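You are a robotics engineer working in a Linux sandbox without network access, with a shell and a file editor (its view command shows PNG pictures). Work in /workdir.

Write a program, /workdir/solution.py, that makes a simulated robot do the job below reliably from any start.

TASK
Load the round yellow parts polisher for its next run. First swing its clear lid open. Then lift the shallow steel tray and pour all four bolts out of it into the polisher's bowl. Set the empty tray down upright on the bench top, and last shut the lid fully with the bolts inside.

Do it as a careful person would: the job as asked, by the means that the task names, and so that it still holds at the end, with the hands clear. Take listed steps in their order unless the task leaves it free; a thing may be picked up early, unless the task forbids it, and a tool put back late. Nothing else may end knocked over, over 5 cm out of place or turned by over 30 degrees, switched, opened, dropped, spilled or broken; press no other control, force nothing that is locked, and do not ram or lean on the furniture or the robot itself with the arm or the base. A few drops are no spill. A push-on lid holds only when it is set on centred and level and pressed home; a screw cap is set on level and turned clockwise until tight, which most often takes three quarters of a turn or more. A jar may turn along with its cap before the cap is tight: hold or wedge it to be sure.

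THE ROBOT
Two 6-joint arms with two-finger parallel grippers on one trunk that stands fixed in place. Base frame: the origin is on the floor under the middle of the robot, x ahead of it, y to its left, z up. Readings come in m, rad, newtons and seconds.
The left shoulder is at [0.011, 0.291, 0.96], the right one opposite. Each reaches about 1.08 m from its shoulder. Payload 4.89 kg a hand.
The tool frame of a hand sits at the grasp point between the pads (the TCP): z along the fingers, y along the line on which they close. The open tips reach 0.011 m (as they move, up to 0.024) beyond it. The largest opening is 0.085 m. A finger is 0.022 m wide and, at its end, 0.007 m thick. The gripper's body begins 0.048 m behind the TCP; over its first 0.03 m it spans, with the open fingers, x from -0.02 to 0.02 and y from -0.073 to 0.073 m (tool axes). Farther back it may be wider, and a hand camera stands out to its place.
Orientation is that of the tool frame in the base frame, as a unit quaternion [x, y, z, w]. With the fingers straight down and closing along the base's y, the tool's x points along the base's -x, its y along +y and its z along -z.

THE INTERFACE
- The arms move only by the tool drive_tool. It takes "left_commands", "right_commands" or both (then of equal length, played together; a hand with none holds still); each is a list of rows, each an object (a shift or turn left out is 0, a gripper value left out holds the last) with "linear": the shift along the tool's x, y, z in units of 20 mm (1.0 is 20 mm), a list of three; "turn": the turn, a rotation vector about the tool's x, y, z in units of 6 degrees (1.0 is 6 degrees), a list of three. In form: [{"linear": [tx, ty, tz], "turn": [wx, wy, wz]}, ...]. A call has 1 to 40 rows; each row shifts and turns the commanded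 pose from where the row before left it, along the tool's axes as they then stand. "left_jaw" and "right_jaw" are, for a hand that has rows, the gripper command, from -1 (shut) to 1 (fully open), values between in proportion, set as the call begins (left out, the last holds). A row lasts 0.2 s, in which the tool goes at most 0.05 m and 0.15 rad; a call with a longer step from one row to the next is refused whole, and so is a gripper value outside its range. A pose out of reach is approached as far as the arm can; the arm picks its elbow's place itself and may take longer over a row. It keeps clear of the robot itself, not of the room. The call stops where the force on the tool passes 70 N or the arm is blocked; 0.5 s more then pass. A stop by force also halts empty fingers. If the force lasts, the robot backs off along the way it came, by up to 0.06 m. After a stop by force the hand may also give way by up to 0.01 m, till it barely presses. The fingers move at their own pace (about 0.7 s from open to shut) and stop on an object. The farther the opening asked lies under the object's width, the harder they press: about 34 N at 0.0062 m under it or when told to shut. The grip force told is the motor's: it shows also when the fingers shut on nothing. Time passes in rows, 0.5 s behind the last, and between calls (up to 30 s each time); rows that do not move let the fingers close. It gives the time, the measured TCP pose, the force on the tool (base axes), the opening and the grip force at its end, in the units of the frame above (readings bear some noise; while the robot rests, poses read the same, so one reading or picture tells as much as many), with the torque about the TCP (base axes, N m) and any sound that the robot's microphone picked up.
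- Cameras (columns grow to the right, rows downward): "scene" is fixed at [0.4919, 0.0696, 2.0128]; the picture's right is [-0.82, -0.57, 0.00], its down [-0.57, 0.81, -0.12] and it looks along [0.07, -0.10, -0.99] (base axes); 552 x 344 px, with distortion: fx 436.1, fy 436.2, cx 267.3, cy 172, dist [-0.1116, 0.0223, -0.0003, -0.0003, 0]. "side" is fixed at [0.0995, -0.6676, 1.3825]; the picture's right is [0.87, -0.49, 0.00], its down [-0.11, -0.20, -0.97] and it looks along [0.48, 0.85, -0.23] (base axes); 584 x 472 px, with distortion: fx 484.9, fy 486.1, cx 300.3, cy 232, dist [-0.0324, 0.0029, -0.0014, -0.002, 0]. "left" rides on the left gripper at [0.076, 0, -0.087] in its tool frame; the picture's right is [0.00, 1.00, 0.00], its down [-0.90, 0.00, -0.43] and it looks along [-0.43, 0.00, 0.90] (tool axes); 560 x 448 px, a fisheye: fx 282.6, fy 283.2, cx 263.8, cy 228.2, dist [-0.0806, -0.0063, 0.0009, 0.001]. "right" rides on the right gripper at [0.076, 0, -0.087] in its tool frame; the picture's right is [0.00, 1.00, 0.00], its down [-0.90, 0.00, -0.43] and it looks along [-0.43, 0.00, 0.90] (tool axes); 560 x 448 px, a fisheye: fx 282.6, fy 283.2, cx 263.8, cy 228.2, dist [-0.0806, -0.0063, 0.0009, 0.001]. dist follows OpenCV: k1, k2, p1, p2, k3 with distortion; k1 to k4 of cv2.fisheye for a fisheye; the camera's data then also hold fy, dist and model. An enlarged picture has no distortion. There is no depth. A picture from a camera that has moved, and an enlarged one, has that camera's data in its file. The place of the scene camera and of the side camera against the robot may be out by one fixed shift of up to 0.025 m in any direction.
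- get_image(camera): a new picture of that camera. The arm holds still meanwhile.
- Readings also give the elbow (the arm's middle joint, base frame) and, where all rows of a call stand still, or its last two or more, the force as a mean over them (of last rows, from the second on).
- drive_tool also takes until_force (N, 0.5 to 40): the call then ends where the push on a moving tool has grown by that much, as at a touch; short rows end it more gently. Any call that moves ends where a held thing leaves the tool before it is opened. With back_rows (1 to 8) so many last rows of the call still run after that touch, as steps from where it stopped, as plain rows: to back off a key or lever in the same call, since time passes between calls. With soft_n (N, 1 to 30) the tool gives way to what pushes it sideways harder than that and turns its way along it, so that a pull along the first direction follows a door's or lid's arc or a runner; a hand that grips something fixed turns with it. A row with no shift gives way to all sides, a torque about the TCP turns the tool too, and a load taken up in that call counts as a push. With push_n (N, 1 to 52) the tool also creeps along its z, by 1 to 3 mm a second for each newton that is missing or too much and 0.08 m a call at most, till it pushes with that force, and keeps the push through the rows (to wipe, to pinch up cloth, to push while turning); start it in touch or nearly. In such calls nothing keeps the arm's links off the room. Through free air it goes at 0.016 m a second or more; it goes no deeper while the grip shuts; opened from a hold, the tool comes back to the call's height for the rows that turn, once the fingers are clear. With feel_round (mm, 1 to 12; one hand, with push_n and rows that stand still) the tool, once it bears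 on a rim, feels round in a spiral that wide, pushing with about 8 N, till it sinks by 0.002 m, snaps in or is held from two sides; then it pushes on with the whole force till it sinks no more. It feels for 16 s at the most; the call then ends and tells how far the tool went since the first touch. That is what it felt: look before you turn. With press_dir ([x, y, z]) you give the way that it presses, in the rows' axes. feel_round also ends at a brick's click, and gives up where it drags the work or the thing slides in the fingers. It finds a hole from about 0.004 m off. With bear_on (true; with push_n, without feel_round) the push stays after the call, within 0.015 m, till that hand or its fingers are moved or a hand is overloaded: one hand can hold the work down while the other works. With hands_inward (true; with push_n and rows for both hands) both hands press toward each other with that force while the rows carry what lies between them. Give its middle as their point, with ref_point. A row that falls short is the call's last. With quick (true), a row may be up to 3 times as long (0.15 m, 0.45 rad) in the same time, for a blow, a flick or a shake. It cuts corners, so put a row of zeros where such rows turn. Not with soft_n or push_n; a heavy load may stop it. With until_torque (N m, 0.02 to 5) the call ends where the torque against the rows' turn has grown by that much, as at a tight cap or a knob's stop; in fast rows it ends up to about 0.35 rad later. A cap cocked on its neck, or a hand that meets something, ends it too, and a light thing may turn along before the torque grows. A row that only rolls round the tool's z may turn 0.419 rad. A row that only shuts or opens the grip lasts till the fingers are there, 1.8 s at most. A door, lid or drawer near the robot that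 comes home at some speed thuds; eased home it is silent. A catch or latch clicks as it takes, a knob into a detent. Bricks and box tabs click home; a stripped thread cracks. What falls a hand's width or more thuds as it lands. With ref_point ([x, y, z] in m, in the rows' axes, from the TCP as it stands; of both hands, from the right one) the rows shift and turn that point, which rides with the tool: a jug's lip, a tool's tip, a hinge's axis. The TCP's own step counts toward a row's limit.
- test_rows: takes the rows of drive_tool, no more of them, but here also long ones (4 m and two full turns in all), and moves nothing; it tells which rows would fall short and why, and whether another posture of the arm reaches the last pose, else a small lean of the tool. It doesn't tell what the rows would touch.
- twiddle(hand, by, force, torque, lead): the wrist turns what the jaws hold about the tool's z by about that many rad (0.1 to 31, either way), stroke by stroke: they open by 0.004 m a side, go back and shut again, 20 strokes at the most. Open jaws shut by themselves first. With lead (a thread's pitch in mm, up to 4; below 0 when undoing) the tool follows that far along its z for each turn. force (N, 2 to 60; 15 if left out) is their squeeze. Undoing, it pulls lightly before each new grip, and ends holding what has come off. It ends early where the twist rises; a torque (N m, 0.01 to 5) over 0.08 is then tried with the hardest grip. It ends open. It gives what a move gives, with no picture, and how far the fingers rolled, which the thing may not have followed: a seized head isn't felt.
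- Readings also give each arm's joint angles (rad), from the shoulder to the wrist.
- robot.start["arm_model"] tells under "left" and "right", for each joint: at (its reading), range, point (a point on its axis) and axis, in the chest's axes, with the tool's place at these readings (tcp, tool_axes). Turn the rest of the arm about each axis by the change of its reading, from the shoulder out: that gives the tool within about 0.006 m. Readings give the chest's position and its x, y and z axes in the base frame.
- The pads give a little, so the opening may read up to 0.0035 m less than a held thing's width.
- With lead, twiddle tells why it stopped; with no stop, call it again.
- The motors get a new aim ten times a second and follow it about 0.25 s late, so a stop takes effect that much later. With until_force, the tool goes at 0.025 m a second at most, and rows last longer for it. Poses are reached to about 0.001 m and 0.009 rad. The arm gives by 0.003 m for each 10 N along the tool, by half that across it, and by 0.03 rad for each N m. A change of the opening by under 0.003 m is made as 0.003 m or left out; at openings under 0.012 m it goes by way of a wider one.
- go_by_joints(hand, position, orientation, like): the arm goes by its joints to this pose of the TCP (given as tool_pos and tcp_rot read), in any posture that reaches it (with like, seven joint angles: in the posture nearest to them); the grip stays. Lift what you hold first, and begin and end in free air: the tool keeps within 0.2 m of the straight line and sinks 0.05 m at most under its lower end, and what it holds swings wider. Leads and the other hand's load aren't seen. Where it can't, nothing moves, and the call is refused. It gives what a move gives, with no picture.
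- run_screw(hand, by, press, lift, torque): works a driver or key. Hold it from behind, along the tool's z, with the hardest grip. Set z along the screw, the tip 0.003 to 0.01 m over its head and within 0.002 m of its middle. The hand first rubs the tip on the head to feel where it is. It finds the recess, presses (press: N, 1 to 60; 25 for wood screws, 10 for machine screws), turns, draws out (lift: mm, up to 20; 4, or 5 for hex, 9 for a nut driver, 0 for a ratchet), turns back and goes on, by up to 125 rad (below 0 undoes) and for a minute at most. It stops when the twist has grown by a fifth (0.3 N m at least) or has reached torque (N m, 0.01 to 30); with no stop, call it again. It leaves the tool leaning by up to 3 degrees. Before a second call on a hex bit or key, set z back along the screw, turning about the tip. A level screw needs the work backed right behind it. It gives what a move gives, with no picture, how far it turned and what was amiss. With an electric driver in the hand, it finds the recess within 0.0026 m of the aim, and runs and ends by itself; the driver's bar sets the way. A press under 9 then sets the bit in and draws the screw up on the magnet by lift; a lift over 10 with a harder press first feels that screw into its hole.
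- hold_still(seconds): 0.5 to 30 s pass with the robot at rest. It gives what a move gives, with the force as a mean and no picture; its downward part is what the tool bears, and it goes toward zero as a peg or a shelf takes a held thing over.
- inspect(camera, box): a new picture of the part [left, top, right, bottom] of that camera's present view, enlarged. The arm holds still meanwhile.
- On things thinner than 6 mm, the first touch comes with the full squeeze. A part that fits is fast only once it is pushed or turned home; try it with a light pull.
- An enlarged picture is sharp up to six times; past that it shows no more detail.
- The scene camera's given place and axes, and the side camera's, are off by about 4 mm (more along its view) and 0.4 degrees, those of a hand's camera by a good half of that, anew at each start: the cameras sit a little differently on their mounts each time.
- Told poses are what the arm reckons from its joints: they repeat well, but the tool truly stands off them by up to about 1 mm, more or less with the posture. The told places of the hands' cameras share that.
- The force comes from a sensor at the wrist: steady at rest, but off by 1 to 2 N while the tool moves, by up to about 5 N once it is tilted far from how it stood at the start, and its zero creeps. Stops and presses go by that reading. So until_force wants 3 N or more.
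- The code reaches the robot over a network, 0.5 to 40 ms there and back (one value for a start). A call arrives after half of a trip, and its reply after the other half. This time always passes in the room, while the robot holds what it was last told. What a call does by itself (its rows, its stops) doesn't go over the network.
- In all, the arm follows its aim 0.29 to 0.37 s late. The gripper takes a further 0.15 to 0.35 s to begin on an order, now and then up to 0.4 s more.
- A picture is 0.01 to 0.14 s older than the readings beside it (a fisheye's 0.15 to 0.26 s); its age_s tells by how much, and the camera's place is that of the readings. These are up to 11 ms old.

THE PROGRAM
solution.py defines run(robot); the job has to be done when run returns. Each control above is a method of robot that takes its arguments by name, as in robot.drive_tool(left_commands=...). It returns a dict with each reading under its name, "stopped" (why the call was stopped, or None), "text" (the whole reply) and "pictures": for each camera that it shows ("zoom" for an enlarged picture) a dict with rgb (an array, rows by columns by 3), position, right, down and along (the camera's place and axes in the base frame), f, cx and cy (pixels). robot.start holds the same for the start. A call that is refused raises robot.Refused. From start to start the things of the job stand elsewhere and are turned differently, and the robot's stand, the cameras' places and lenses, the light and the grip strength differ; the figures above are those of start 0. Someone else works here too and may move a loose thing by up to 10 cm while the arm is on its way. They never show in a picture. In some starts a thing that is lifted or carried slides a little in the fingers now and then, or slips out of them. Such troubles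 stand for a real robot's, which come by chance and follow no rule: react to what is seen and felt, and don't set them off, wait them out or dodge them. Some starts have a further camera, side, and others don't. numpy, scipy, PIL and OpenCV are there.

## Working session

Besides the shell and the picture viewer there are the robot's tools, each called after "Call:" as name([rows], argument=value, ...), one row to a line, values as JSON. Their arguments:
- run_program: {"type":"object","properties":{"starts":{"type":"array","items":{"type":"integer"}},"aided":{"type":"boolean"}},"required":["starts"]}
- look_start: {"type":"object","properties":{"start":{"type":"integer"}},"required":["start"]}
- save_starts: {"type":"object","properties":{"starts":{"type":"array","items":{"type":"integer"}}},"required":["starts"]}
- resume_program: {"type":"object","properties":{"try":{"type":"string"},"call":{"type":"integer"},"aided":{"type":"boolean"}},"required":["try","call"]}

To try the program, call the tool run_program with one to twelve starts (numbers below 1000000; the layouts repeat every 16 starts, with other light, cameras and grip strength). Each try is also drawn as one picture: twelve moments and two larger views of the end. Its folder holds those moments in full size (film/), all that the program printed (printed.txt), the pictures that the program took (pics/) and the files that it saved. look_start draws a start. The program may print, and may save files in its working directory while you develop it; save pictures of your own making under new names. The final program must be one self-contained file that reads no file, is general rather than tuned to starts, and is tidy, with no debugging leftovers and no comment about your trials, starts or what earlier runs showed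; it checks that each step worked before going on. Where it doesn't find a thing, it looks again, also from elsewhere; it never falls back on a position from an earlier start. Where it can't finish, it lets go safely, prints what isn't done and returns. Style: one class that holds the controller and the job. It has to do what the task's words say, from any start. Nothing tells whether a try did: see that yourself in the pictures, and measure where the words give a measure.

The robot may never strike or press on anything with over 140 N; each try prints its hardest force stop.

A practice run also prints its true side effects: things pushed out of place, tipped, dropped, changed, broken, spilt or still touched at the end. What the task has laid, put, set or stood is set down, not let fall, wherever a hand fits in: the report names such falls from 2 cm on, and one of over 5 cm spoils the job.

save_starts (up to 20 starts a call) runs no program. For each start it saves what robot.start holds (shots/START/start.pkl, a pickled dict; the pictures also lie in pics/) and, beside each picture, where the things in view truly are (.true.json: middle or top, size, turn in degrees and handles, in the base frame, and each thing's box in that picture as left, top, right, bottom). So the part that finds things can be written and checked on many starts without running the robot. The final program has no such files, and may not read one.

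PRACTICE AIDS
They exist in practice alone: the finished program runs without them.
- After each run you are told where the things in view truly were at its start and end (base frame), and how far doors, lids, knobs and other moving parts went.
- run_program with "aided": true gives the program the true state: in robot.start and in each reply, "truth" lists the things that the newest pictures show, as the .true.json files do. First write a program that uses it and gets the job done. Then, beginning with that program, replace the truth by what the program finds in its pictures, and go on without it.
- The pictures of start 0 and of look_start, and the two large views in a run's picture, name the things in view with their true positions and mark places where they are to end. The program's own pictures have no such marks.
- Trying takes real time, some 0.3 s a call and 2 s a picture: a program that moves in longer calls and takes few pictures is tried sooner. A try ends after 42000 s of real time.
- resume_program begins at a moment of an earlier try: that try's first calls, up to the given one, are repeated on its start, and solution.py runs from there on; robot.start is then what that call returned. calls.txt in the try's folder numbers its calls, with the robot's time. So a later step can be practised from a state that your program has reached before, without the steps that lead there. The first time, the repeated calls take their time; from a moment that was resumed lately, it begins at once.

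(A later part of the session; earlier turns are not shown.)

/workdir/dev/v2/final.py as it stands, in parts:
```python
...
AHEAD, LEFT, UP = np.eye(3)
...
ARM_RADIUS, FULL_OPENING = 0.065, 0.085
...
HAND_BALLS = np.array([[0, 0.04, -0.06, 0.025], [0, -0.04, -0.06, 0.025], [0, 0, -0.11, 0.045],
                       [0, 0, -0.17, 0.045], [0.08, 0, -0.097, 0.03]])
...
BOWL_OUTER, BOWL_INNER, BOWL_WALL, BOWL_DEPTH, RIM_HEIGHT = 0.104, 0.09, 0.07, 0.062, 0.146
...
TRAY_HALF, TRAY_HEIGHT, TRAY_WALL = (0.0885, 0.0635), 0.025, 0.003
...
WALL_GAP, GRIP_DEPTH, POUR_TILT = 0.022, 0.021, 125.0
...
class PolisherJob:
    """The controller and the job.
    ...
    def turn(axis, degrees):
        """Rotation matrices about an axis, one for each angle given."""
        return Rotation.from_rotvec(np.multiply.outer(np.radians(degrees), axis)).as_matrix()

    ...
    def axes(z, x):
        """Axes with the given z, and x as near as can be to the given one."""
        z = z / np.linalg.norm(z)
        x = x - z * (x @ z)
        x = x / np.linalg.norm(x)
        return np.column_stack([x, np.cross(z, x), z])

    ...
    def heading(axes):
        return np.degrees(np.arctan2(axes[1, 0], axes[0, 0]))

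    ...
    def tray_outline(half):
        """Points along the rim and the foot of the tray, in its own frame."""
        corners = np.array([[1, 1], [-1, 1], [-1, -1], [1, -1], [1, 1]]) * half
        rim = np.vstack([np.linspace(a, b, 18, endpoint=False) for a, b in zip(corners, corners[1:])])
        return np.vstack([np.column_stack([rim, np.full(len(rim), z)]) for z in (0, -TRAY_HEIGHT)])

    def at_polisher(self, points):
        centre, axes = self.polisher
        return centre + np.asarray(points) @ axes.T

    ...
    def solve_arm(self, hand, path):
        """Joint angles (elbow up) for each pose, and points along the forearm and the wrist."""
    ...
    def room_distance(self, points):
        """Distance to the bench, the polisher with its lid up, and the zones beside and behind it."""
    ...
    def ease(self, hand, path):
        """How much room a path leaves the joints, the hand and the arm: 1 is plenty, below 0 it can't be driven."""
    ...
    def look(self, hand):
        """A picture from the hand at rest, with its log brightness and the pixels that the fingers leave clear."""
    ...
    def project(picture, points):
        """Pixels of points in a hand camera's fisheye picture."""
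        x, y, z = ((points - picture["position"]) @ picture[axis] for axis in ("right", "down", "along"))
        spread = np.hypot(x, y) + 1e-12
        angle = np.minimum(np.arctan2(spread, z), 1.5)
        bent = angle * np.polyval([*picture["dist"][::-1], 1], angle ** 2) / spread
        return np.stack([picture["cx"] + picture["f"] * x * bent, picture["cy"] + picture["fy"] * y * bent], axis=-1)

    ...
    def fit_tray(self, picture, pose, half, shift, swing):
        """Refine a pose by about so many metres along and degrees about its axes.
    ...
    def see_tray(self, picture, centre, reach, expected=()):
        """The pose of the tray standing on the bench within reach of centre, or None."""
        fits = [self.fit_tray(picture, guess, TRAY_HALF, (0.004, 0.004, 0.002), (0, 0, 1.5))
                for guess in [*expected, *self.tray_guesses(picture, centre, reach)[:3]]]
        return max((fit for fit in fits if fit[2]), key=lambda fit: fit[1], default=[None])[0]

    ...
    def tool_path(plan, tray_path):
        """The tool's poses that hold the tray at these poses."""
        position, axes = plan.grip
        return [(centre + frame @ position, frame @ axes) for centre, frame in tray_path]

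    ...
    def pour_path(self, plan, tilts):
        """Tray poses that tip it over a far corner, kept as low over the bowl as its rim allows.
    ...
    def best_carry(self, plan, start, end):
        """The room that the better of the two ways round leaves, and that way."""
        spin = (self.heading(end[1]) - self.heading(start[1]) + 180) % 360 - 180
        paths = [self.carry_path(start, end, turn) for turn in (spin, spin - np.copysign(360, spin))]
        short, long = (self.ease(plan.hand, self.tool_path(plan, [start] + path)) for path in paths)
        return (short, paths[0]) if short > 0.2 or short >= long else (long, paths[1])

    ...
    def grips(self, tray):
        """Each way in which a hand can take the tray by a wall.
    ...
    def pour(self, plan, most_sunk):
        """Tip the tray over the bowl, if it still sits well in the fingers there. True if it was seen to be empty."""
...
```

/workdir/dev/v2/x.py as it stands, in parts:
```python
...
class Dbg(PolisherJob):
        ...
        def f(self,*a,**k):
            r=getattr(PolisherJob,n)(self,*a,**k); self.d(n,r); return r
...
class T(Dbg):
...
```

View /workdir/pics/m.png

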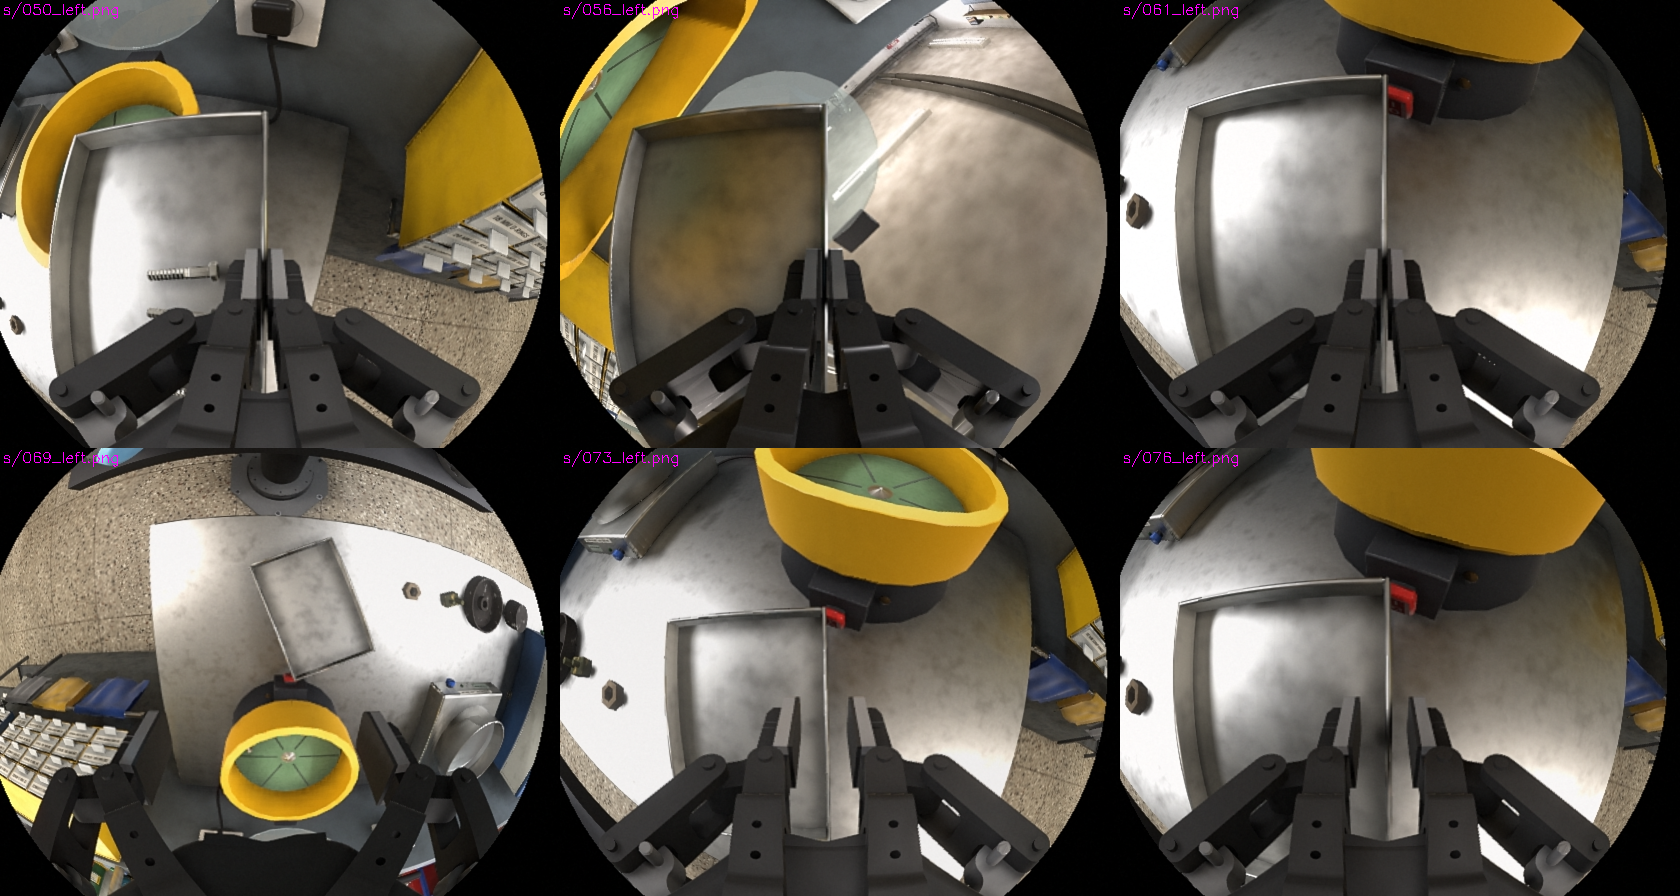

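```bash
cd /workdir; cat > dev/tv2.py <<'EOF'
import sys,pickle,glob,time,json; sys.path[:0]=['/workdir/dev']
exec(''.join(open(f'/workdir/dev/v2/p{n}.py').read() for n in (1,2,3)))
np.set_printoptions(precision=1,suppress=True,linewidth=200)
class R: pass
def job():
    r=R(); r.start=pickle.load(open(f'/workdir/shots/0/start.pkl','rb')); return PolisherJob(r)
def tile(ims,cols,name='/workdir/pics/m.png'):
    H=max(i.shape[0] for i in ims);W=max(i.shape[1] for i in ims)
    M=np.zeros((H*((len(ims)+cols-1)//cols),W*cols,3),np.uint8)
    for k,i in enumerate(ims): M[k//cols*H:k//cols*H+i.shape[0],k%cols*W:k%cols*W+i.shape[1]]=i if i.ndim==3 else i[...,None]
    cv2.imwrite(name,M[...,::-1])
def prep(j,p,tool,opening):
    j.settle=lambda h:None; j.robot.get_image=lambda camera:{'pictures':{camera:p}}
    j.state={'left_tool_pos':tool[0],'left_tcp_rot':Rotation.from_matrix(tool[1]).as_quat(),'left_opening':opening}
    p['tool']=tool; return j.look('left')
def load(j,f,opening=.003):
    if f.endswith('pkl'):
        p=pickle.load(open(f,'rb')); j.polisher=p['polisher']; return prep(j,p,p['tool'],p['opening'])
    p={k:(np.array(v) if isinstance(v,list) else v) for k,v in json.load(open(f[:-3]+'json')).items()}; p['rgb']=cv2.imread(f)[...,::-1].copy()
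    Cm=np.column_stack([p['right'],p['down'],p['along']]); a=.4337; c=(1-a*a)**.5; Ct=np.column_stack([[0,1,0],[-c,0,-a],[-a,0,c]])
    A=Rotation.from_matrix(Cm@Ct.T).as_matrix(); return prep(j,p,(p['position']-A@[.076,0,-.087],A),opening)
def nominal(j,p,side,lean=40.,half=TRAY_HALF):
    along,down=np.sin(np.radians(lean)),np.cos(np.radians(lean))
    pos=np.array([-0.015*along,-side*half[1],0.024*down+0.011*along-GRIP_DEPTH]); ax=j.axes(j.turn(LEFT,-lean)@-UP,AHEAD)
    F=p['tool'][1]@ax.T; return p['tool'][0]-F@pos,F
def draw_tray(j,p,pose,half,im=None):
    im=np.ascontiguousarray(p['rgb'][...,:3]).copy() if im is None else im
    for u in j.project(p,pose[0]+j.tray_outline(half)[:72:2]@pose[1].T): cv2.circle(im,tuple(np.round(u).astype(int)),1,(255,0,0),-1)
    return im
EOF
cat > dev/t37.py <<'EOF'
exec(open('/workdir/dev/tv2.py').read())
j=job()
for n in ('042','050','056','061'):
    p=load(j,f'/workdir/runs/016_start37/pics/{n}_left.png'); c,F=nominal(j,p,1)
    for dx in (0,.012,.024,.036):
        pose,m,seen=j.fit_tray(p,(c+dx*F[:,0],F),TRAY_HALF,(0.005,0.0015,0.007),(1,2.5,.5))
        print(n,dx,(pose[0]-c)@F*1000,np.degrees(Rotation.from_matrix(F.T@pose[1]).as_rotvec()),round(m,3),seen)
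EOF
python3 dev/t37.py
cat > dev/t39.py <<'EOF'
exec(open('/workdir/dev/tv2.py').read())
np.set_printoptions(precision=3,suppress=True,linewidth=200)
j=job(); f=sorted(glob.glob('/workdir/runs/017_start39/*pkl'))[-1]; p=load(j,f)
tray=j.see_tray(p,j.at_polisher([-0.2,0,TRAY_HEIGHT-RIM_HEIGHT]),.38); print(j.polisher[0],j.heading(j.polisher[1]),tray[0],j.heading(tray[1]))
def parts(hand,path):
    joints,links=j.solve_arm(hand,path)
    spare=np.minimum(joints-j.limits[:,0],j.limits[:,1]-joints); spare[:,2]-=.2; spare[:,4]=np.minimum(joints[:,4],np.pi-joints[:,4])-.25
    balls=np.array([a+HAND_BALLS[:,:3]@b.T for a,b in path])
    return np.r_[(spare.min(0)-.05)/.3,((j.room_distance(balls)-HAND_BALLS[:,3]).min()-.005)/.02,(j.room_distance(links).min()-ARM_RADIUS-.015)/.03].clip(-9,9).round(2)
tilts=np.linspace(0,POUR_TILT,11)
for g,t in j.grips(tray):
    res=[]
    for skew,first,last in itertools.product((45.,30.,60.),(45.,60.,75.,90.),(120.,135.,150.)):
        pl=SimpleNamespace(**vars(g),skew=skew,ways=(first,last)); pour,c=j.pour_path(pl,tilts)
        if c: a=j.ease(g.hand,j.tool_path(pl,pour)); b=j.best_carry(pl,pl.stand,pour[0]); res.append((min(a,b[0]),a,b[0],skew,first,last,parts(g.hand,j.tool_path(pl,pour)),parts(g.hand,j.tool_path(pl,b[1]))))
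    r=max(res,key=lambda r:r[0]); print(g.hand,g.quarter,g.side,g.lean,round(t,2),np.round(r[:6],2),r[6],r[7])
EOF
python3 dev/t39.py
```

```text
042 0 [-2.6  0.6  1.8] [ 0.3  0.7 -0.1] 0.805 True
042 0.012 [-2.5  0.5  1.5] [ 0.2  0.4 -0.2] 0.774 True
042 0.024 [14.5  0.4  0.8] [ 0.2 -0.6  0. ] 0.729 True
042 0.036 [ 26.2   0.1 -36.6] [-0.4 -1.   0.2] 0.672 True
050 0 [-1.1 -0.1 -2.4] [-0.1 -1.  -0.1] 0.848 True
050 0.012 [-0.2 -0.2 -1.5] [-0.2  0.2 -0.1] 0.816 True
050 0.024 [14.7 -0.3 -3.3] [ 0.4 -1.8 -0.2] 0.785 True
050 0.036 [20.7 -0.3 -3.6] [ 0.6  1.3 -0.2] 0.737 True
056 0 [ 1.   0.4 -2.2] [ 0.2 -3.5  0.1] 0.811 True
056 0.012 [ 1.8  0.7 -2.5] [ 0.2 -3.6 -0.1] 0.793 True
056 0.024 [ 6.2  0.6 -4.3] [ 0.3 -0.6  0.1] 0.735 True
056 0.036 [27.8  0.9 -4.2] [ 0.4 -1.2 -0.2] 0.702 True
061 0 [15.4 -0.   8.8] [-0.1 -2.  -0. ] 0.722 True
061 0.012 [17.1  0.   8.2] [ 0.  -1.3 -0.2] 0.76 True
061 0.024 [31.2 -0.2 -9.1] [-0.2 -3.6 -0.1] 0.785 True
061 0.036 [33.  -0.2 -8.7] [-0.3 -2.4  0.1] 0.792 True
[0.827 0.082 1.043] -0.10610614283573182 [ 0.733 -0.225  0.924] 87.80401545830308
left 180.0 1 25.0 0.83 [ -0.95  -0.57  -0.95  45.    45.   135.  ] [ 7.94  3.55  0.53  1.53  1.55  1.18  1.13 -0.57] [ 7.77  2.55 -0.95  5.98  2.78  1.18 -0.    1.2 ]
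left 270.0 -1 40.0 1.0 [ -1.    -1.     0.61  60.    45.   120.  ] [ 7.71  2.52  1.19  3.36  0.24 -0.24  2.29 -0.61] [7.58 3.75 2.5  6.89 2.99 0.61 1.94 2.45]
left 270.0 -1 25.0 0.63 [ -1.    -1.     0.63  60.    45.   120.  ] [ 7.67  1.4  -0.95  2.6  -0.68 -0.32  0.72 -0.63] [7.72 3.65 1.54 8.24 3.48 0.66 0.63 2.38]
right 0.0 -1 40.0 1.0 [ -1.    -0.95  -1.    45.    45.   120.  ] [ 7.22  2.58 -0.95  2.9   2.62  1.62  2.06  0.76] [ 7.22  3.42  1.33  7.06  1.91 -0.45  2.17  1.43]
right 0.0 -1 25.0 1.0 [ -1.    -0.95  -1.    45.    45.   120.  ] [ 7.37  2.56 -0.95  2.09  1.62  1.74  1.2  -0.47] [ 7.37  2.7  -0.52  8.52  2.78 -0.45  2.4   1.36]
right 180.0 1 40.0 1.0 [ -1.   -1.    0.6  45.   45.  120. ] [ 7.19  1.38 -0.95  4.58 -0.4  -0.31  0.25 -0.69] [8.27 4.39 2.6  7.09 1.91 0.6  2.26 2.4 ]
right 180.0 1 25.0 1.0 [ -0.95  -0.61  -0.95  60.    90.   150.  ] [ 7.46  2.44  1.04  2.41  0.81  0.53  0.01 -0.61] [ 8.76  2.7  -0.95  5.79  2.79  0.53 -0.81  0.84]
right 270.0 -1 40.0 0.38 [ -0.95  -0.95   0.38  60.    45.   120.  ] [ 7.23  2.56 -0.95  2.64  2.83  0.83  2.29  0.79] [7.23 3.6  1.71 5.98 3.21 0.38 1.94 3.93]
right 270.0 -1 25.0 0.44 [ -0.95  -0.95   0.16  60.    45.   120.  ] [ 7.33  2.56 -0.95  1.96  1.74  0.94  0.72 -0.61] [7.33 3.03 0.16 7.4  3.61 0.44 0.63 2.84]
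```

```bash
cd /workdir; cat dev/v2/p1.py; cat dev/mk.sh
```

```text
"""Load the parts polisher: open its lid, pour in the bolts, set the tray down, shut the lid."""
import itertools
from types import SimpleNamespace

import cv2
import numpy as np
from scipy.optimize import least_squares
from scipy.spatial.transform import Rotation

AHEAD, LEFT, UP = np.eye(3)
HANDS = ("left", "right")

# The arm (m): upper arm, forearm, sideways offset of the wrist, wrist link, wrist centre to TCP.
UPPER_ARM, FOREARM, WRIST_SIDE, WRIST_LINK, HAND_LENGTH = 0.425, 0.392, 0.134, 0.1, 0.242
TOOL_AT_ZERO = np.array([[-1.0, 0, 0], [0, 0, 1], [0, 1, 0]])
ARM_RADIUS, FULL_OPENING = 0.065, 0.085
# Balls (x, y, z, radius in the tool frame) round the knuckles, the gripper's body and the camera.
HAND_BALLS = np.array([[0, 0.04, -0.06, 0.025], [0, -0.04, -0.06, 0.025], [0, 0, -0.11, 0.045],
                       [0, 0, -0.17, 0.045], [0.08, 0, -0.097, 0.03]])

# The polisher, from the middle of its rim, with x from the lid's tab to the hinge.
BOWL_OUTER, BOWL_INNER, BOWL_WALL, BOWL_DEPTH, RIM_HEIGHT = 0.104, 0.09, 0.07, 0.062, 0.146
HINGE = np.array([0.11, 0, 0.006])
SWITCH = np.array([-0.1165, 0, -0.111])
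# The lid and its tab, from the hinge; the angle at which it stands open by itself.
TAB_END, TAB_LENGTH, TAB_WIDTH, TAB_UNDER, TAB_OVER = 0.244, 0.036, 0.05, -0.005, 0.002
LID_RADIUS, LID_UNDER, LID_OPEN = 0.105, -0.003, 93.0

# The tray (half its length and width, its height, its wall) and the bolts.
TRAY_HALF, TRAY_HEIGHT, TRAY_WALL = (0.0885, 0.0635), 0.025, 0.003
BOLTS, BOLT_LENGTH, BOLT_WIDTH = 4, 0.039, 0.006
# The opening that goes over the tray's wall, how far the tips reach down it, and the tilt that empties it.
WALL_GAP, GRIP_DEPTH, POUR_TILT = 0.022, 0.021, 125.0

OPENING, POURING, SETTING_DOWN, SHUTTING = STEPS = (
    "open the lid", "pour all the bolts into the bowl", "set the tray down", "shut the lid")


class PolisherJob:
    """The controller and the job.

    A pose is (position, 3x3 axes) in the base frame; the tray's is that of the middle of its rim.
    Lengths are in metres, joint angles in radians and all other angles in degrees.
    """

    def __init__(self, robot):
        self.robot = robot
        self.state = robot.start
        self.aim = {hand: self.measured(hand) for hand in HANDS}
        model = robot.start["arm_model"]["right"]
        self.shoulder = np.add(model["point"][0], robot.start["chest position"])
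        self.limits = np.delete(np.array(model["range"]), 2, axis=0)
        self.polisher = None
        self.home = None  # the tray's pose when it was first taken
        self.holding = None  # the plan of the grip, while a hand has the tray
        self.bad_grips = []  # places at which taking the tray has failed
        self.clutter = np.empty((0, 3))  # points on the bench that other things cover
        self.done = set()

    # ------------------------------------------------------------------ geometry

    @staticmethod
    def turn(axis, degrees):
        """Rotation matrices about an axis, one for each angle given."""
        return Rotation.from_rotvec(np.multiply.outer(np.radians(degrees), axis)).as_matrix()

    @staticmethod
    def axes(z, x):
        """Axes with the given z, and x as near as can be to the given one."""
        z = z / np.linalg.norm(z)
        x = x - z * (x @ z)
        x = x / np.linalg.norm(x)
        return np.column_stack([x, np.cross(z, x), z])

    @staticmethod
    def heading(axes):
        return np.degrees(np.arctan2(axes[1, 0], axes[0, 0]))

    @staticmethod
    def tilt(axes):
        return np.degrees(np.arccos(np.clip(axes[2, 2], -1, 1)))

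    @staticmethod
    def shifted(pose, by):
        return pose[0] + by, pose[1]

    @staticmethod
    def between(start, end, count):
        """Poses on the straight way from start (left out) to end."""
        swing = Rotation.from_matrix(start[1].T @ end[1]).as_rotvec()
        return [(start[0] + t * (end[0] - start[0]), start[1] @ Rotation.from_rotvec(t * swing).as_matrix())
                for t in np.linspace(0, 1, count + 1)[1:]]

    @staticmethod
    def tip_reach(opening):
        """How far the fingertips reach beyond the TCP."""
        return 0.024 - 0.013 * (opening / FULL_OPENING) ** 2

    @staticmethod
    def tray_outline(half):
        """Points along the rim and the foot of the tray, in its own frame."""
        corners = np.array([[1, 1], [-1, 1], [-1, -1], [1, -1], [1, 1]]) * half
        rim = np.vstack([np.linspace(a, b, 18, endpoint=False) for a, b in zip(corners, corners[1:])])
        return np.vstack([np.column_stack([rim, np.full(len(rim), z)]) for z in (0, -TRAY_HEIGHT)])

    def at_polisher(self, points):
        centre, axes = self.polisher
        return centre + np.asarray(points) @ axes.T

    def from_axis(self, points):
        """Level distance of points from the middle of the polisher."""
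        return np.linalg.norm((points - self.polisher[0])[..., :2], axis=-1)

    # ------------------------------------------------------------------ kinematics and clearance

    @staticmethod
    def mirror(hand):
        return np.array([1.0, 1.0 if hand == "right" else -1.0, 1.0])

    def solve_arm(self, hand, path):
        """Joint angles (elbow up) for each pose, and points along the forearm and the wrist."""
        mirror = self.mirror(hand)
        axes = np.array([pose[1] for pose in path]) * np.outer(mirror, mirror)
        wrist = np.array([pose[0] for pose in path]) * mirror - HAND_LENGTH * axes[:, :, 2] - self.shoulder
        spread = np.maximum(np.hypot(wrist[:, 0], wrist[:, 1]), WRIST_SIDE)
        pan = np.arctan2(wrist[:, 1], wrist[:, 0]) - np.arcsin(WRIST_SIDE / spread)
        plane = self.turn(UP, np.degrees(pan))
        rest = plane.transpose(0, 2, 1) @ axes @ TOOL_AT_ZERO.T
        pitch = np.arctan2(-rest[:, 0, 1], -rest[:, 2, 1])
        bend = np.arccos(np.clip(rest[:, 1, 1], -1, 1))
        roll = np.arctan2(-rest[:, 1, 0], rest[:, 1, 2])
        out = np.sqrt(spread ** 2 - WRIST_SIDE ** 2) - WRIST_LINK * np.cos(pitch)
        high = wrist[:, 2] + WRIST_LINK * np.sin(pitch)
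        elbow = np.arccos(np.clip((out ** 2 + high ** 2 - UPPER_ARM ** 2 - FOREARM ** 2)
                                  / (2 * UPPER_ARM * FOREARM), -1, 1))
        lift = np.arctan2(out, high) - np.arctan2(FOREARM * np.sin(elbow), UPPER_ARM + FOREARM * np.cos(elbow))
        lowest = self.limits[3].mean() - np.pi
        nod = (lift + elbow - pitch - lowest) % (2 * np.pi) + lowest
        joint = UPPER_ARM * np.column_stack([np.sin(lift), 0 * lift, np.cos(lift)])
        end = np.column_stack([out, 0 * out, high])
        links = np.stack([(joint + end) / 2, (joint + 3 * end) / 4, end, end + WRIST_SIDE * LEFT], axis=1)
        links = np.concatenate([links @ plane.transpose(0, 2, 1), wrist[:, None]], axis=1)
        return np.column_stack([pan, lift, elbow, nod, bend, roll]), (links + self.shoulder) * mirror

    def pose_of(self, hand, joints):
        """The tool's pose at these joint angles."""
        pan, lift, elbow, nod, bend, roll = joints
        mirror, pitch, plane = self.mirror(hand), lift + elbow - nod, self.turn(UP, np.degrees(pan))
        axes = plane @ Rotation.from_euler("YXY", [pitch, -bend, roll]).as_matrix() @ TOOL_AT_ZERO
        wrist = [UPPER_ARM * np.sin(lift) + FOREARM * np.sin(lift + elbow) + WRIST_LINK * np.cos(pitch), WRIST_SIDE,
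                 UPPER_ARM * np.cos(lift) + FOREARM * np.cos(lift + elbow) - WRIST_LINK * np.sin(pitch)]
        return (self.shoulder + plane @ wrist + HAND_LENGTH * axes[:, 2]) * mirror, axes * np.outer(mirror, mirror)

    def room_distance(self, points):
        """Distance to the bench, the polisher with its lid up, and the zones beside and behind it."""
        if self.polisher is None:
            return np.full(points.shape[:-1], np.inf)
        x, y, z = np.moveaxis((points - self.polisher[0]) @ self.polisher[1], -1, 0)
        radius = np.hypot(x, y)
        solids = [(z + RIM_HEIGHT,), (radius - 0.105, z), (radius - 0.125, z + 0.09),
                  (0.105 - x, abs(y) - 0.11, z - 0.245), (0.15 - x, z - 0.16),
                  (-0.13 - x, 0.2 - y, z - 0.03), (-0.04 - x, y + 0.26, z - 0.16)]
        return np.min([np.linalg.norm(np.maximum(faces, 0), axis=0) + np.minimum(np.max(faces, axis=0), 0)
                       for faces in solids], axis=0)

    def ease(self, hand, path):
        """How much room a path leaves the joints, the hand and the arm: 1 is plenty, below 0 it can't be driven."""
        joints, links = self.solve_arm(hand, path)
        if len(path) > 1 and np.abs(np.diff(joints, axis=0)).max() > 1.2:
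            return -1.0
        spare = np.minimum(joints - self.limits[:, 0], self.limits[:, 1] - joints)
        spare[:, 2] -= 0.2
        spare[:, 4] = np.minimum(joints[:, 4], np.pi - joints[:, 4]) - 0.25
        balls = np.array([position + HAND_BALLS[:, :3] @ axes.T for position, axes in path])
        return min(1.0, (spare.min() - 0.05) / 0.3,
                   ((self.room_distance(balls) - HAND_BALLS[:, 3]).min() - 0.005) / 0.02,
                   (self.room_distance(links).min() - ARM_RADIUS - 0.015) / 0.03)

    def swing(self, hand, start, end):
        """Poses along the way on which the joints turn evenly."""
        first, last = self.solve_arm(hand, [start, end])[0]
        count = int(np.abs(last - first).max() / 0.07) + 1
        return [self.pose_of(hand, first + t * (last - first)) for t in np.linspace(0, 1, count + 1)[1:-1]] + [end]

    def parked(self, hand):
        return np.array([0.3, -0.45, 1.35]) * self.mirror(hand), self.axes(-UP, -AHEAD)

    def clear_way(self, hand, goal):
        """A way through free air for an empty hand, from where it is to the goal."""
        start = self.aim[hand]
        routes = [self.swing(hand, start, goal)]
        for by in ([0, 0, 0.08], [-0.08, 0, 0.08], [-0.15, 0, 0.15]):
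            leave, arrive = self.shifted(start, by), self.shifted(goal, by)
            routes.append(self.between(start, leave, 4) + self.swing(hand, leave, arrive)
                          + self.between(arrive, goal, 4))
        routes.append(self.swing(hand, start, self.parked(hand)) + self.swing(hand, self.parked(hand), goal))
        wanted = min(self.ease(hand, [start]), self.ease(hand, [goal])) - 0.05
        lowest = min(start[0][2], goal[0][2]) - 0.03
        for route in routes:
            tips = np.array([position + 0.01 * axes[:, 2] for position, axes in route])
            room = self.room_distance(tips)
            if (self.ease(hand, route) >= wanted and tips[:, 2].min() > lowest
                    and room.min() >= min(0.04, room[0], room[-1])):
                return route
        raise RuntimeError(f"there is no clear way for the {hand} hand")

    # ------------------------------------------------------------------ motion

    def measured(self, hand):
        return (np.array(self.state[f"{hand}_tool_pos"], float),
                Rotation.from_quat(self.state[f"{hand}_tcp_rot"]).as_matrix())

    def drive(self, hand, path, speed=0.15, opening=None, **options):
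        """Drive through the poses. Returns why the hand stopped early, or None."""
        rows, pose, stopped = [], self.aim[hand], None
        for goal in path:
            swing = Rotation.from_matrix(pose[1].T @ goal[1]).as_rotvec()
            count = max(np.linalg.norm(goal[0] - pose[0]) / (0.2 * speed),
                        np.linalg.norm(swing) / np.clip(0.7 * speed, 0.03, 0.14))
            count = max(1, int(np.ceil(count)))
            for step in self.between(pose, goal, count):
                rows.append({"linear": (pose[1].T @ (step[0] - pose[0]) / 0.02).tolist(),
                             "turn": (np.degrees(swing) / count / 6).tolist()})
                pose = step
        if opening is not None:
            options[f"{hand}_jaw"] = float(2 * opening / FULL_OPENING - 1)
        for first in range(0, len(rows), 40):
            self.state = self.robot.drive_tool(**{f"{hand}_commands": rows[first:first + 40]}, **options)
            stopped = self.state["stopped"]
            if stopped:
                break
        if not stopped and np.linalg.norm(self.measured(hand)[0] - pose[0]) > 0.01:
            stopped = "it fell short"
        self.aim[hand] = self.measured(hand) if stopped else pose
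        return stopped or None

    def move(self, hand, path, **options):
        """Drive through free air, where nothing should stop the hand."""
        stopped = self.drive(hand, path, **options)
        if stopped:
            raise RuntimeError(f"the {hand} hand was stopped on its way ({stopped})")

    def move_by(self, hand, by, **options):
        self.move(hand, [self.shifted(self.aim[hand], by)], **options)

    def set_opening(self, hand, opening):
        """Open or shut the fingers. Returns the opening that they come to."""
        self.drive(hand, [self.aim[hand]] * 6, opening=opening)
        return self.state[f"{hand}_opening"]

    def settle(self, hand):
        """Let the arm come to rest. Returns the force on its tool."""
        self.state = self.robot.hold_still(seconds=0.5)
        return np.array(self.state[f"{hand}_mean force"])

    def park(self, hand):
        if np.linalg.norm(self.aim[hand][0] - self.parked(hand)[0]) > 0.02:
            self.move(hand, self.clear_way(hand, self.parked(hand)), speed=0.22)

    def travel(self, hand, goal, opening=FULL_OPENING):
        """Take an empty hand to a pose in free air, with the other arm out of the way."""
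        self.park("right" if hand == "left" else "left")
        self.move(hand, self.clear_way(hand, goal), speed=0.22, opening=opening)

cd /workdir/dev/v2 && cat p1.py p2.py p3.py > final.py && cat final.py $1 > ../../solution.py; python3 -c "import ast;ast.parse(open('/workdir/solution.py').read())"; awk 'length>120{print FILENAME": "FNR" "length}' final.py; wc -l final.py
```

```bash
cd /workdir; cat dev/v2/p2.py
```

```text
    # ------------------------------------------------------------------ pictures

    def look(self, hand):
        """A picture from the hand at rest, with its log brightness and the pixels that the fingers leave clear."""
        self.settle(hand)
        picture = self.robot.get_image(camera=hand)["pictures"][hand]
        picture["light"] = np.log(cv2.GaussianBlur(self.channels(picture).max(axis=0), (0, 0), 0.7) + 20)
        (position, axes), opening = self.measured(hand), self.state[f"{hand}_opening"]
        gap, tip = opening / 2, self.tip_reach(opening)
        profile = (gap - 0.002, tip), (gap + 0.01, tip), (gap + 0.022, -0.02), (0.075, -0.045), (0.075, -0.06)
        finger = np.array([[x, y, z] for x in (-0.012, 0.014) for y, z in (*profile, (0, -0.05))])
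        hidden = np.any([self.hull(picture, position + finger * [1, side, 1] @ axes.T) for side in (1, -1)], axis=0)
        rows, columns = np.indices(hidden.shape)
        in_lens = np.hypot(columns - picture["cx"], rows - picture["cy"]) < 0.97 * picture["f"]
        picture["clear"] = (in_lens & ~np.maximum.accumulate(hidden, axis=0)).astype(np.float32)
        return picture

    @staticmethod
    def project(picture, points):
        """Pixels of points in a hand camera's fisheye picture."""
        x, y, z = ((points - picture["position"]) @ picture[axis] for axis in ("right", "down", "along"))
        spread = np.hypot(x, y) + 1e-12
        angle = np.minimum(np.arctan2(spread, z), 1.5)
        bent = angle * np.polyval([*picture["dist"][::-1], 1], angle ** 2) / spread
        return np.stack([picture["cx"] + picture["f"] * x * bent, picture["cy"] + picture["fy"] * y * bent], axis=-1)

    @staticmethod
    def rays(picture, pixels):
        """Directions, in the base frame, in which these pixels look."""
        lens = np.array([[picture["f"], 0, picture["cx"]], [0, picture["fy"], picture["cy"]], [0, 0, 1]])
        flat = cv2.fisheye.undistortPoints(np.asarray(pixels, float).reshape(-1, 1, 2), lens,
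                                           np.asarray(picture["dist"], float))[:, 0]
        return flat[:, :1] * picture["right"] + flat[:, 1:] * picture["down"] + picture["along"]

    @staticmethod
    def sample(image, pixels):
        """Values of an image at a table of pixels; zero outside it."""
        return cv2.remap(image, np.ascontiguousarray(pixels, np.float32), None, cv2.INTER_LINEAR)

    @staticmethod
    def channels(picture):
        return np.moveaxis(picture["rgb"][..., :3].astype(np.float32), -1, 0)

    def yellow(self, picture):
        """How yellow each pixel is, and which pixels are clearly so."""
        red, green, blue = self.channels(picture)
        amount = np.minimum(red, green) - blue
        return amount, amount > 0.19 * (red + green + blue + 20)

    def hull(self, picture, points):
        """Mask of what a convex body with these corners covers."""
        mask = np.zeros(picture["rgb"].shape[:2], np.uint8)
        corners = cv2.convexHull(self.project(picture, points).astype(np.float32))
        return cv2.fillConvexPoly(mask, np.round(corners * 8).astype(np.int32), 1, shift=3) > 0

    @staticmethod
    def normals(pixels):
        """Unit vectors across a curve of pixels."""
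        along = np.gradient(pixels, axis=-2)
        return along[..., ::-1] * [1, -1] / (np.linalg.norm(along, axis=-1, keepdims=True) + 1e-9)

    @staticmethod
    def blobs(mask, least):
        """Pixel lists (column, row) of the patches of a mask, the largest first."""
        count, labels, stats, _ = cv2.connectedComponentsWithStats(mask.astype(np.uint8))
        order = sorted(range(1, count), key=lambda k: -stats[k, cv2.CC_STAT_AREA])
        return [np.argwhere(labels == k)[:, ::-1] for k in order if stats[k, cv2.CC_STAT_AREA] >= least]

    def from_above(self, picture, image, centre, reach, cell):
        """An image laid onto the level plane through centre; columns run along x and rows along y."""
        steps = cell * np.arange(-round(reach / cell), round(reach / cell) + 1)
        x, y = np.meshgrid(steps, steps)
        return self.sample(image, self.project(picture, centre + np.stack([x, y, 0 * x], axis=-1)))

    # ------------------------------------------------------------------ seeing the polisher

    def bowl_outline(self, picture, centre, uncovered):
        """Pixels round the bowl's yellow: its outer wall and, with the lid up, its rim as well."""
        to_camera = picture["position"] - centre
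        facing = np.arctan2(to_camera[1], to_camera[0])
        seen = np.arccos(min(0.99, BOWL_OUTER / np.hypot(*to_camera[:2])))
        top = np.linspace(-seen, seen - 2 * np.pi if uncovered else seen, 40)
        down = np.linspace(0, BOWL_WALL, 12)[1:-1]
        angles = facing + np.concatenate([top, np.full(10, seen), np.linspace(seen, -seen, 40), np.full(10, -seen)])
        depths = np.concatenate([np.zeros(40), down, np.full(40, BOWL_WALL), down[::-1]])
        return self.project(picture, centre + np.column_stack([BOWL_OUTER * np.cos(angles),
                                                               BOWL_OUTER * np.sin(angles), -depths]))

    def fit_bowl(self, picture, yellow, centre, uncovered):
        """Draw the outline onto the edges of the yellow. Returns the centre and the share that found an edge."""
        def misses(guess):
            return np.sum((self.bowl_outline(picture, guess, uncovered) - edges) * outward, axis=1)[strong]

        for span in (14, 7, 4, 3):
            pixels = self.bowl_outline(picture, centre, uncovered)
            outward = self.normals(pixels)
            outward *= np.sign(np.sum(outward * (pixels - pixels.mean(axis=0))))
            offsets = np.arange(-span - 1, span + 1.1, 0.25)
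            profiles = self.sample(yellow, pixels[:, None] + offsets[:, None] * outward[:, None])
            drops = profiles[:, :-8] - profiles[:, 8:]
            edges = pixels + offsets[4:-4][drops.argmax(axis=1), None] * outward
            strong = drops.max(axis=1) > 0.15 * np.median(profiles.max(axis=1)) + 3
            if strong.sum() < 30:
                return centre, 0.0
            centre = least_squares(misses, centre, loss="soft_l1", f_scale=0.7, x_scale=0.01, max_nfev=20).x
        return centre, np.sum(np.abs(misses(centre)) < 1.5) / len(pixels)

    def see_polisher(self, picture):
        """The pose of a round yellow bowl with a red switch below it, or None."""
        red, green, blue = self.channels(picture)
        yellow, coloured = self.yellow(picture)
        switches = self.blobs(red - np.maximum(green, blue) > 0.33 * (red + green + blue + 20), 8)
        camera, best, best_share = np.asarray(picture["position"]), None, 0.5
        for patch in self.blobs(coloured, 500)[:4]:
            rays = self.rays(picture, patch[::3])
            first, last = np.percentile(np.arctan2(rays[:, 1], rays[:, 0]), [0.2, 99.8])
            distance = BOWL_OUTER / np.sin((last - first) / 2 + 1e-6)
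            if not 0.15 < distance < 1.0:
                continue
            slope = np.percentile(rays[:, 2] / np.hypot(rays[:, 0], rays[:, 1]), 0.5)
            guess = camera + [distance * np.cos((first + last) / 2), distance * np.sin((first + last) / 2),
                              slope * (distance - BOWL_OUTER) + BOWL_WALL]
            centre, share = max((self.fit_bowl(picture, yellow, guess, uncovered) for uncovered in (False, True)),
                                key=lambda fit: fit[1])
            for switch in switches:
                ray = self.rays(picture, switch.mean(axis=0))[0]
                inward = centre - camera - ray * (centre[2] + SWITCH[2] - camera[2]) / ray[2]
                if share > best_share and ray[2] < 0 and abs(np.hypot(*inward[:2]) + SWITCH[0]) < 0.025:
                    best, best_share = (centre, self.axes(UP, inward)), share
        return best

    def see_lid_angle(self, picture):
        """The angle at which the outlines of the lid and of its dark tab fit the picture best."""
        light, coloured = picture["light"], self.yellow(picture)[1]
        around = np.radians(np.linspace(20, 340, 96))
        disc = np.column_stack([-LID_RADIUS * np.cos(around) - HINGE[0], LID_RADIUS * np.sin(around),
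                                np.full(96, LID_UNDER)])
        box = np.array(list(itertools.product((-TAB_END, TAB_LENGTH - TAB_END), (-TAB_WIDTH / 2, TAB_WIDTH / 2),
                                              (TAB_UNDER, TAB_OVER))))

        def score(angle):
            lid = self.turn(LEFT, angle)
            edge = self.project(picture, self.at_polisher(HINGE + disc @ lid.T))
            across = 1.5 * self.normals(edge)
            steps = self.sample(light, (edge + across)[None]) - self.sample(light, (edge - across)[None])
            tab = self.hull(picture, self.at_polisher(HINGE + box @ lid.T))
            if not tab.any():
                return -1.0
            beside = (cv2.dilate(tab.astype(np.uint8), np.ones((7, 7))) > 0) & ~tab
            return (np.tanh(np.abs(steps.reshape(-1, 6).mean(axis=1)) / 0.15).mean()
                    + np.median(light[beside]) - light[tab].mean() - coloured[tab].mean())

        return max(np.arange(-2.0, 99.0, 0.5), key=score)

    def count_bolts(self, picture, cell=0.001):
        """Count the grey bars on the bowl's green floor, leaving out the hub in its middle."""
        red, green, blue = self.channels(picture)
        colour = (2 * green - red - blue + 8) / (red + green + blue + 25)
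        colour = self.from_above(picture, colour, self.at_polisher([0, 0, 0.004 - BOWL_DEPTH]), 0.11, cell)
        middle = len(colour) // 2
        rows, columns = np.indices(colour.shape)
        radius = cell * np.hypot(rows - middle, columns - middle)
        grey = colour < (np.median(colour[radius < 0.07]) + np.percentile(colour[radius < 0.02], 10)) / 2
        hubs = self.blobs(cv2.erode((grey & (radius < 0.025)).astype(np.uint8), np.ones((9, 9))), 1)
        hub = hubs[0].mean(axis=0) if hubs else (middle, middle)
        radius = cell * np.hypot(rows - hub[1], columns - hub[0])
        grey = (grey & (0.014 < radius) & (radius < BOWL_INNER + 0.003)).astype(np.float32)
        y, x = np.mgrid[-22:23, -22:23]
        bars = [((abs(x * np.cos(a) + y * np.sin(a)) < BOLT_LENGTH / cell / 2 - 1)
                 & (abs(y * np.cos(a) - x * np.sin(a)) < BOLT_WIDTH / cell / 2 - 0.7)).astype(np.float32)
                for a in np.linspace(0, np.pi, 24, endpoint=False)]
        for count in range(BOLTS):
            covers = np.array([cv2.filter2D(grey, -1, bar / bar.sum(), borderType=cv2.BORDER_CONSTANT)
                               for bar in bars])
            if covers.max() < 0.4:
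                return count
            which, row, column = np.unravel_index(covers.argmax(), covers.shape)
            spot = np.zeros_like(grey)
            spot[row, column] = 1
            grey[cv2.dilate(spot, cv2.dilate(bars[which], np.ones((3, 3))).astype(np.uint8)) > 0] = 0
        return BOLTS

    # ------------------------------------------------------------------ seeing the tray

    @staticmethod
    def line_strength(before, on, after):
        """From 0 to 1: how much three values across a line differ, as a step or as a ridge."""
        return np.tanh(np.hypot(after - before, 2 * on - before - after) / 0.25)

    def tray_guesses(self, picture, centre, reach, cell=0.002):
        """Poses round centre at which four straight lines make a rectangle of the tray's size, the best first."""
        layers = np.dstack([self.from_above(picture, picture[key], centre, reach, cell) for key in ("light", "clear")])
        middle, half, guesses = len(layers) // 2, np.round(np.divide(TRAY_HALF, cell)).astype(int), []
        for yaw in range(0, 180, 3):
            turned = cv2.warpAffine(layers, cv2.getRotationMatrix2D((middle, middle), yaw, 1), layers.shape[:2])
            total = 1.0
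            for view, along, across in ((turned, *half), (turned.transpose(1, 0, 2), *half[::-1])):
                light, clear = np.moveaxis(cv2.blur(view, (13, 1)), -1, 0)
                line = self.line_strength(np.roll(light, 1, axis=0), light, np.roll(light, -1, axis=0))
                line *= cv2.erode(clear, np.ones((3, 1))) > 0.999
                wall = cv2.blur(cv2.dilate(line, np.ones((3, 1))), (2 * along - 9, 1)) + 0.05
                total = (total * np.roll(wall, across, axis=0) * np.roll(wall, -across, axis=0)).T
            _, best, _, (column, row) = cv2.minMaxLoc(total)
            axes = self.turn(UP, yaw)
            guesses.append((best, centre + axes @ [cell * (column - middle), cell * (row - middle), 0], axes))
        return [guess[1:] for guess in sorted(guesses, key=lambda guess: -guess[0])]

    def wall_scores(self, picture, centres, frames, half):
        """For each pose and wall: how well the edges of its rim and its foot lie on lines, and how much is in view."""
        outward, size = np.array([AHEAD, LEFT, -AHEAD, -LEFT]), np.append(half, 0)
        rim = (outward[:, None] + np.linspace(-0.92, 0.92, 24)[:, None] * np.cross(UP, outward)[:, None]) * size
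        outer, inner = rim + outward[:, None] * TRAY_WALL / 2, rim - outward[:, None] * TRAY_WALL / 2
        camera = np.einsum("ni,nij->nj", picture["position"] - centres, frames)
        foot = np.where((camera @ outward.T > np.abs(outward) @ size)[..., None, None],
                        outer - TRAY_HEIGHT * UP, inner - (TRAY_HEIGHT - TRAY_WALL) * UP)
        lines = np.stack(np.broadcast_arrays(outer, inner, foot), axis=2).reshape(len(centres), -1, 3)
        pixels = self.project(picture, centres[:, None] + lines @ frames.transpose(0, 2, 1))
        across = 1.3 * self.normals(pixels.reshape(-1, 24, 2)).reshape(pixels.shape)
        pieces = len(centres), 4, -1, 4
        values = [self.sample(picture["light"], pixels + k * across).reshape(pieces).mean(axis=-1) for k in (-1, 0, 1)]
        clear = (self.sample(picture["clear"], pixels) > 0.999).reshape(pieces).all(axis=-1)
        return (self.line_strength(*values) * clear).sum(axis=-1) / (clear.sum(axis=-1) + 0.1), clear.mean(axis=-1)

    def fit_tray(self, picture, pose, half, shift, swing):
        """Refine a pose by about so many metres along and degrees about its axes.

        Returns the pose, its merit and whether the walls in view, three at least, are all clearly seen there.
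        """
        def poses(steps):
            swings = Rotation.from_rotvec(np.radians(steps[:, 3:])).as_matrix()
            return pose[0] + steps[:, :3] @ pose[1].T, pose[1] @ swings

        def merits(steps):
            scores, shares = self.wall_scores(picture, *poses(steps), half)
            weights = np.minimum(shares, 0.4)
            return ((np.sqrt(scores) * weights).sum(axis=1) / (weights.sum(axis=1) + 0.04)
                    - 0.004 * np.sum((steps / (spread + 1e-9)) ** 2, axis=1))

        chance, spread = np.random.default_rng(0), np.array([*shift, *swing])
        steps = chance.normal(0, 1.3 * spread, (2000, 6))
        for kept, scale in ((60, 0.4), (40, 0.3), (20, 0.2), (10, 0.15), (5, 0.1), (3, 0.05)):
            best = steps[np.argsort(-merits(steps))[:kept]]
            steps = np.vstack([best, np.resize(best, (500, 6)) + chance.normal(0, scale * spread, (500, 6))])
        best = steps[[np.argmax(merits(steps))]]
        centres, frames = poses(best)
        scores, shares = self.wall_scores(picture, centres, frames, half)
        in_view = scores[shares > 0.2]
        return (centres[0], frames[0]), merits(best)[0], len(in_view) >= 3 and in_view.min() > 0.25

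    def see_tray(self, picture, centre, reach, expected=()):
        """The pose of the tray standing on the bench within reach of centre, or None."""
        fits = [self.fit_tray(picture, guess, TRAY_HALF, (0.004, 0.004, 0.002), (0, 0, 1.5))
                for guess in [*expected, *self.tray_guesses(picture, centre, reach)[:3]]]
        return max((fit for fit in fits if fit[2]), key=lambda fit: fit[1], default=[None])[0]

    def see_clutter(self, picture, tray, reach=0.24, cell=0.002):
        """Points on the bench round the tray at which something darker lies."""
        centre = np.append(tray[0][:2], self.polisher[0][2] - RIM_HEIGHT)
        free = picture["clear"] * ~self.hull(picture, tray[0] + 1.1 * self.tray_outline(TRAY_HALF) @ tray[1].T)
        light, free = (self.from_above(picture, image, centre, reach, cell) for image in (picture["light"], free))
        levels = np.clip((light - 3) * 96, 0, 255).astype(np.uint8)
        darker = (cv2.medianBlur(levels, 31).astype(int) - levels > 30) & (free > 0.999)
        rows, columns = np.nonzero(cv2.morphologyEx(darker.astype(np.uint8), cv2.MORPH_OPEN, np.ones((4, 4))))
        points = centre + np.column_stack([cell * columns - reach, cell * rows - reach, 0 * rows])
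        return points[self.from_axis(points) > 0.135]

    def bolts_left(self, picture, pose, half):
        """Whether the smooth floor of the held tray shows the fine detail of a bolt."""
        floor = self.tray_outline(np.subtract(half, TRAY_WALL)) * [1, 1, 0] + (0.005 - TRAY_HEIGHT) * UP
        inside = self.hull(picture, pose[0] + floor @ pose[1].T) & (cv2.erode(picture["clear"], np.ones((9, 9))) > 0)
        return np.sum(inside & (cv2.cornerMinEigenVal(picture["light"], 5) > 0.06 ** 2)) > 70
```

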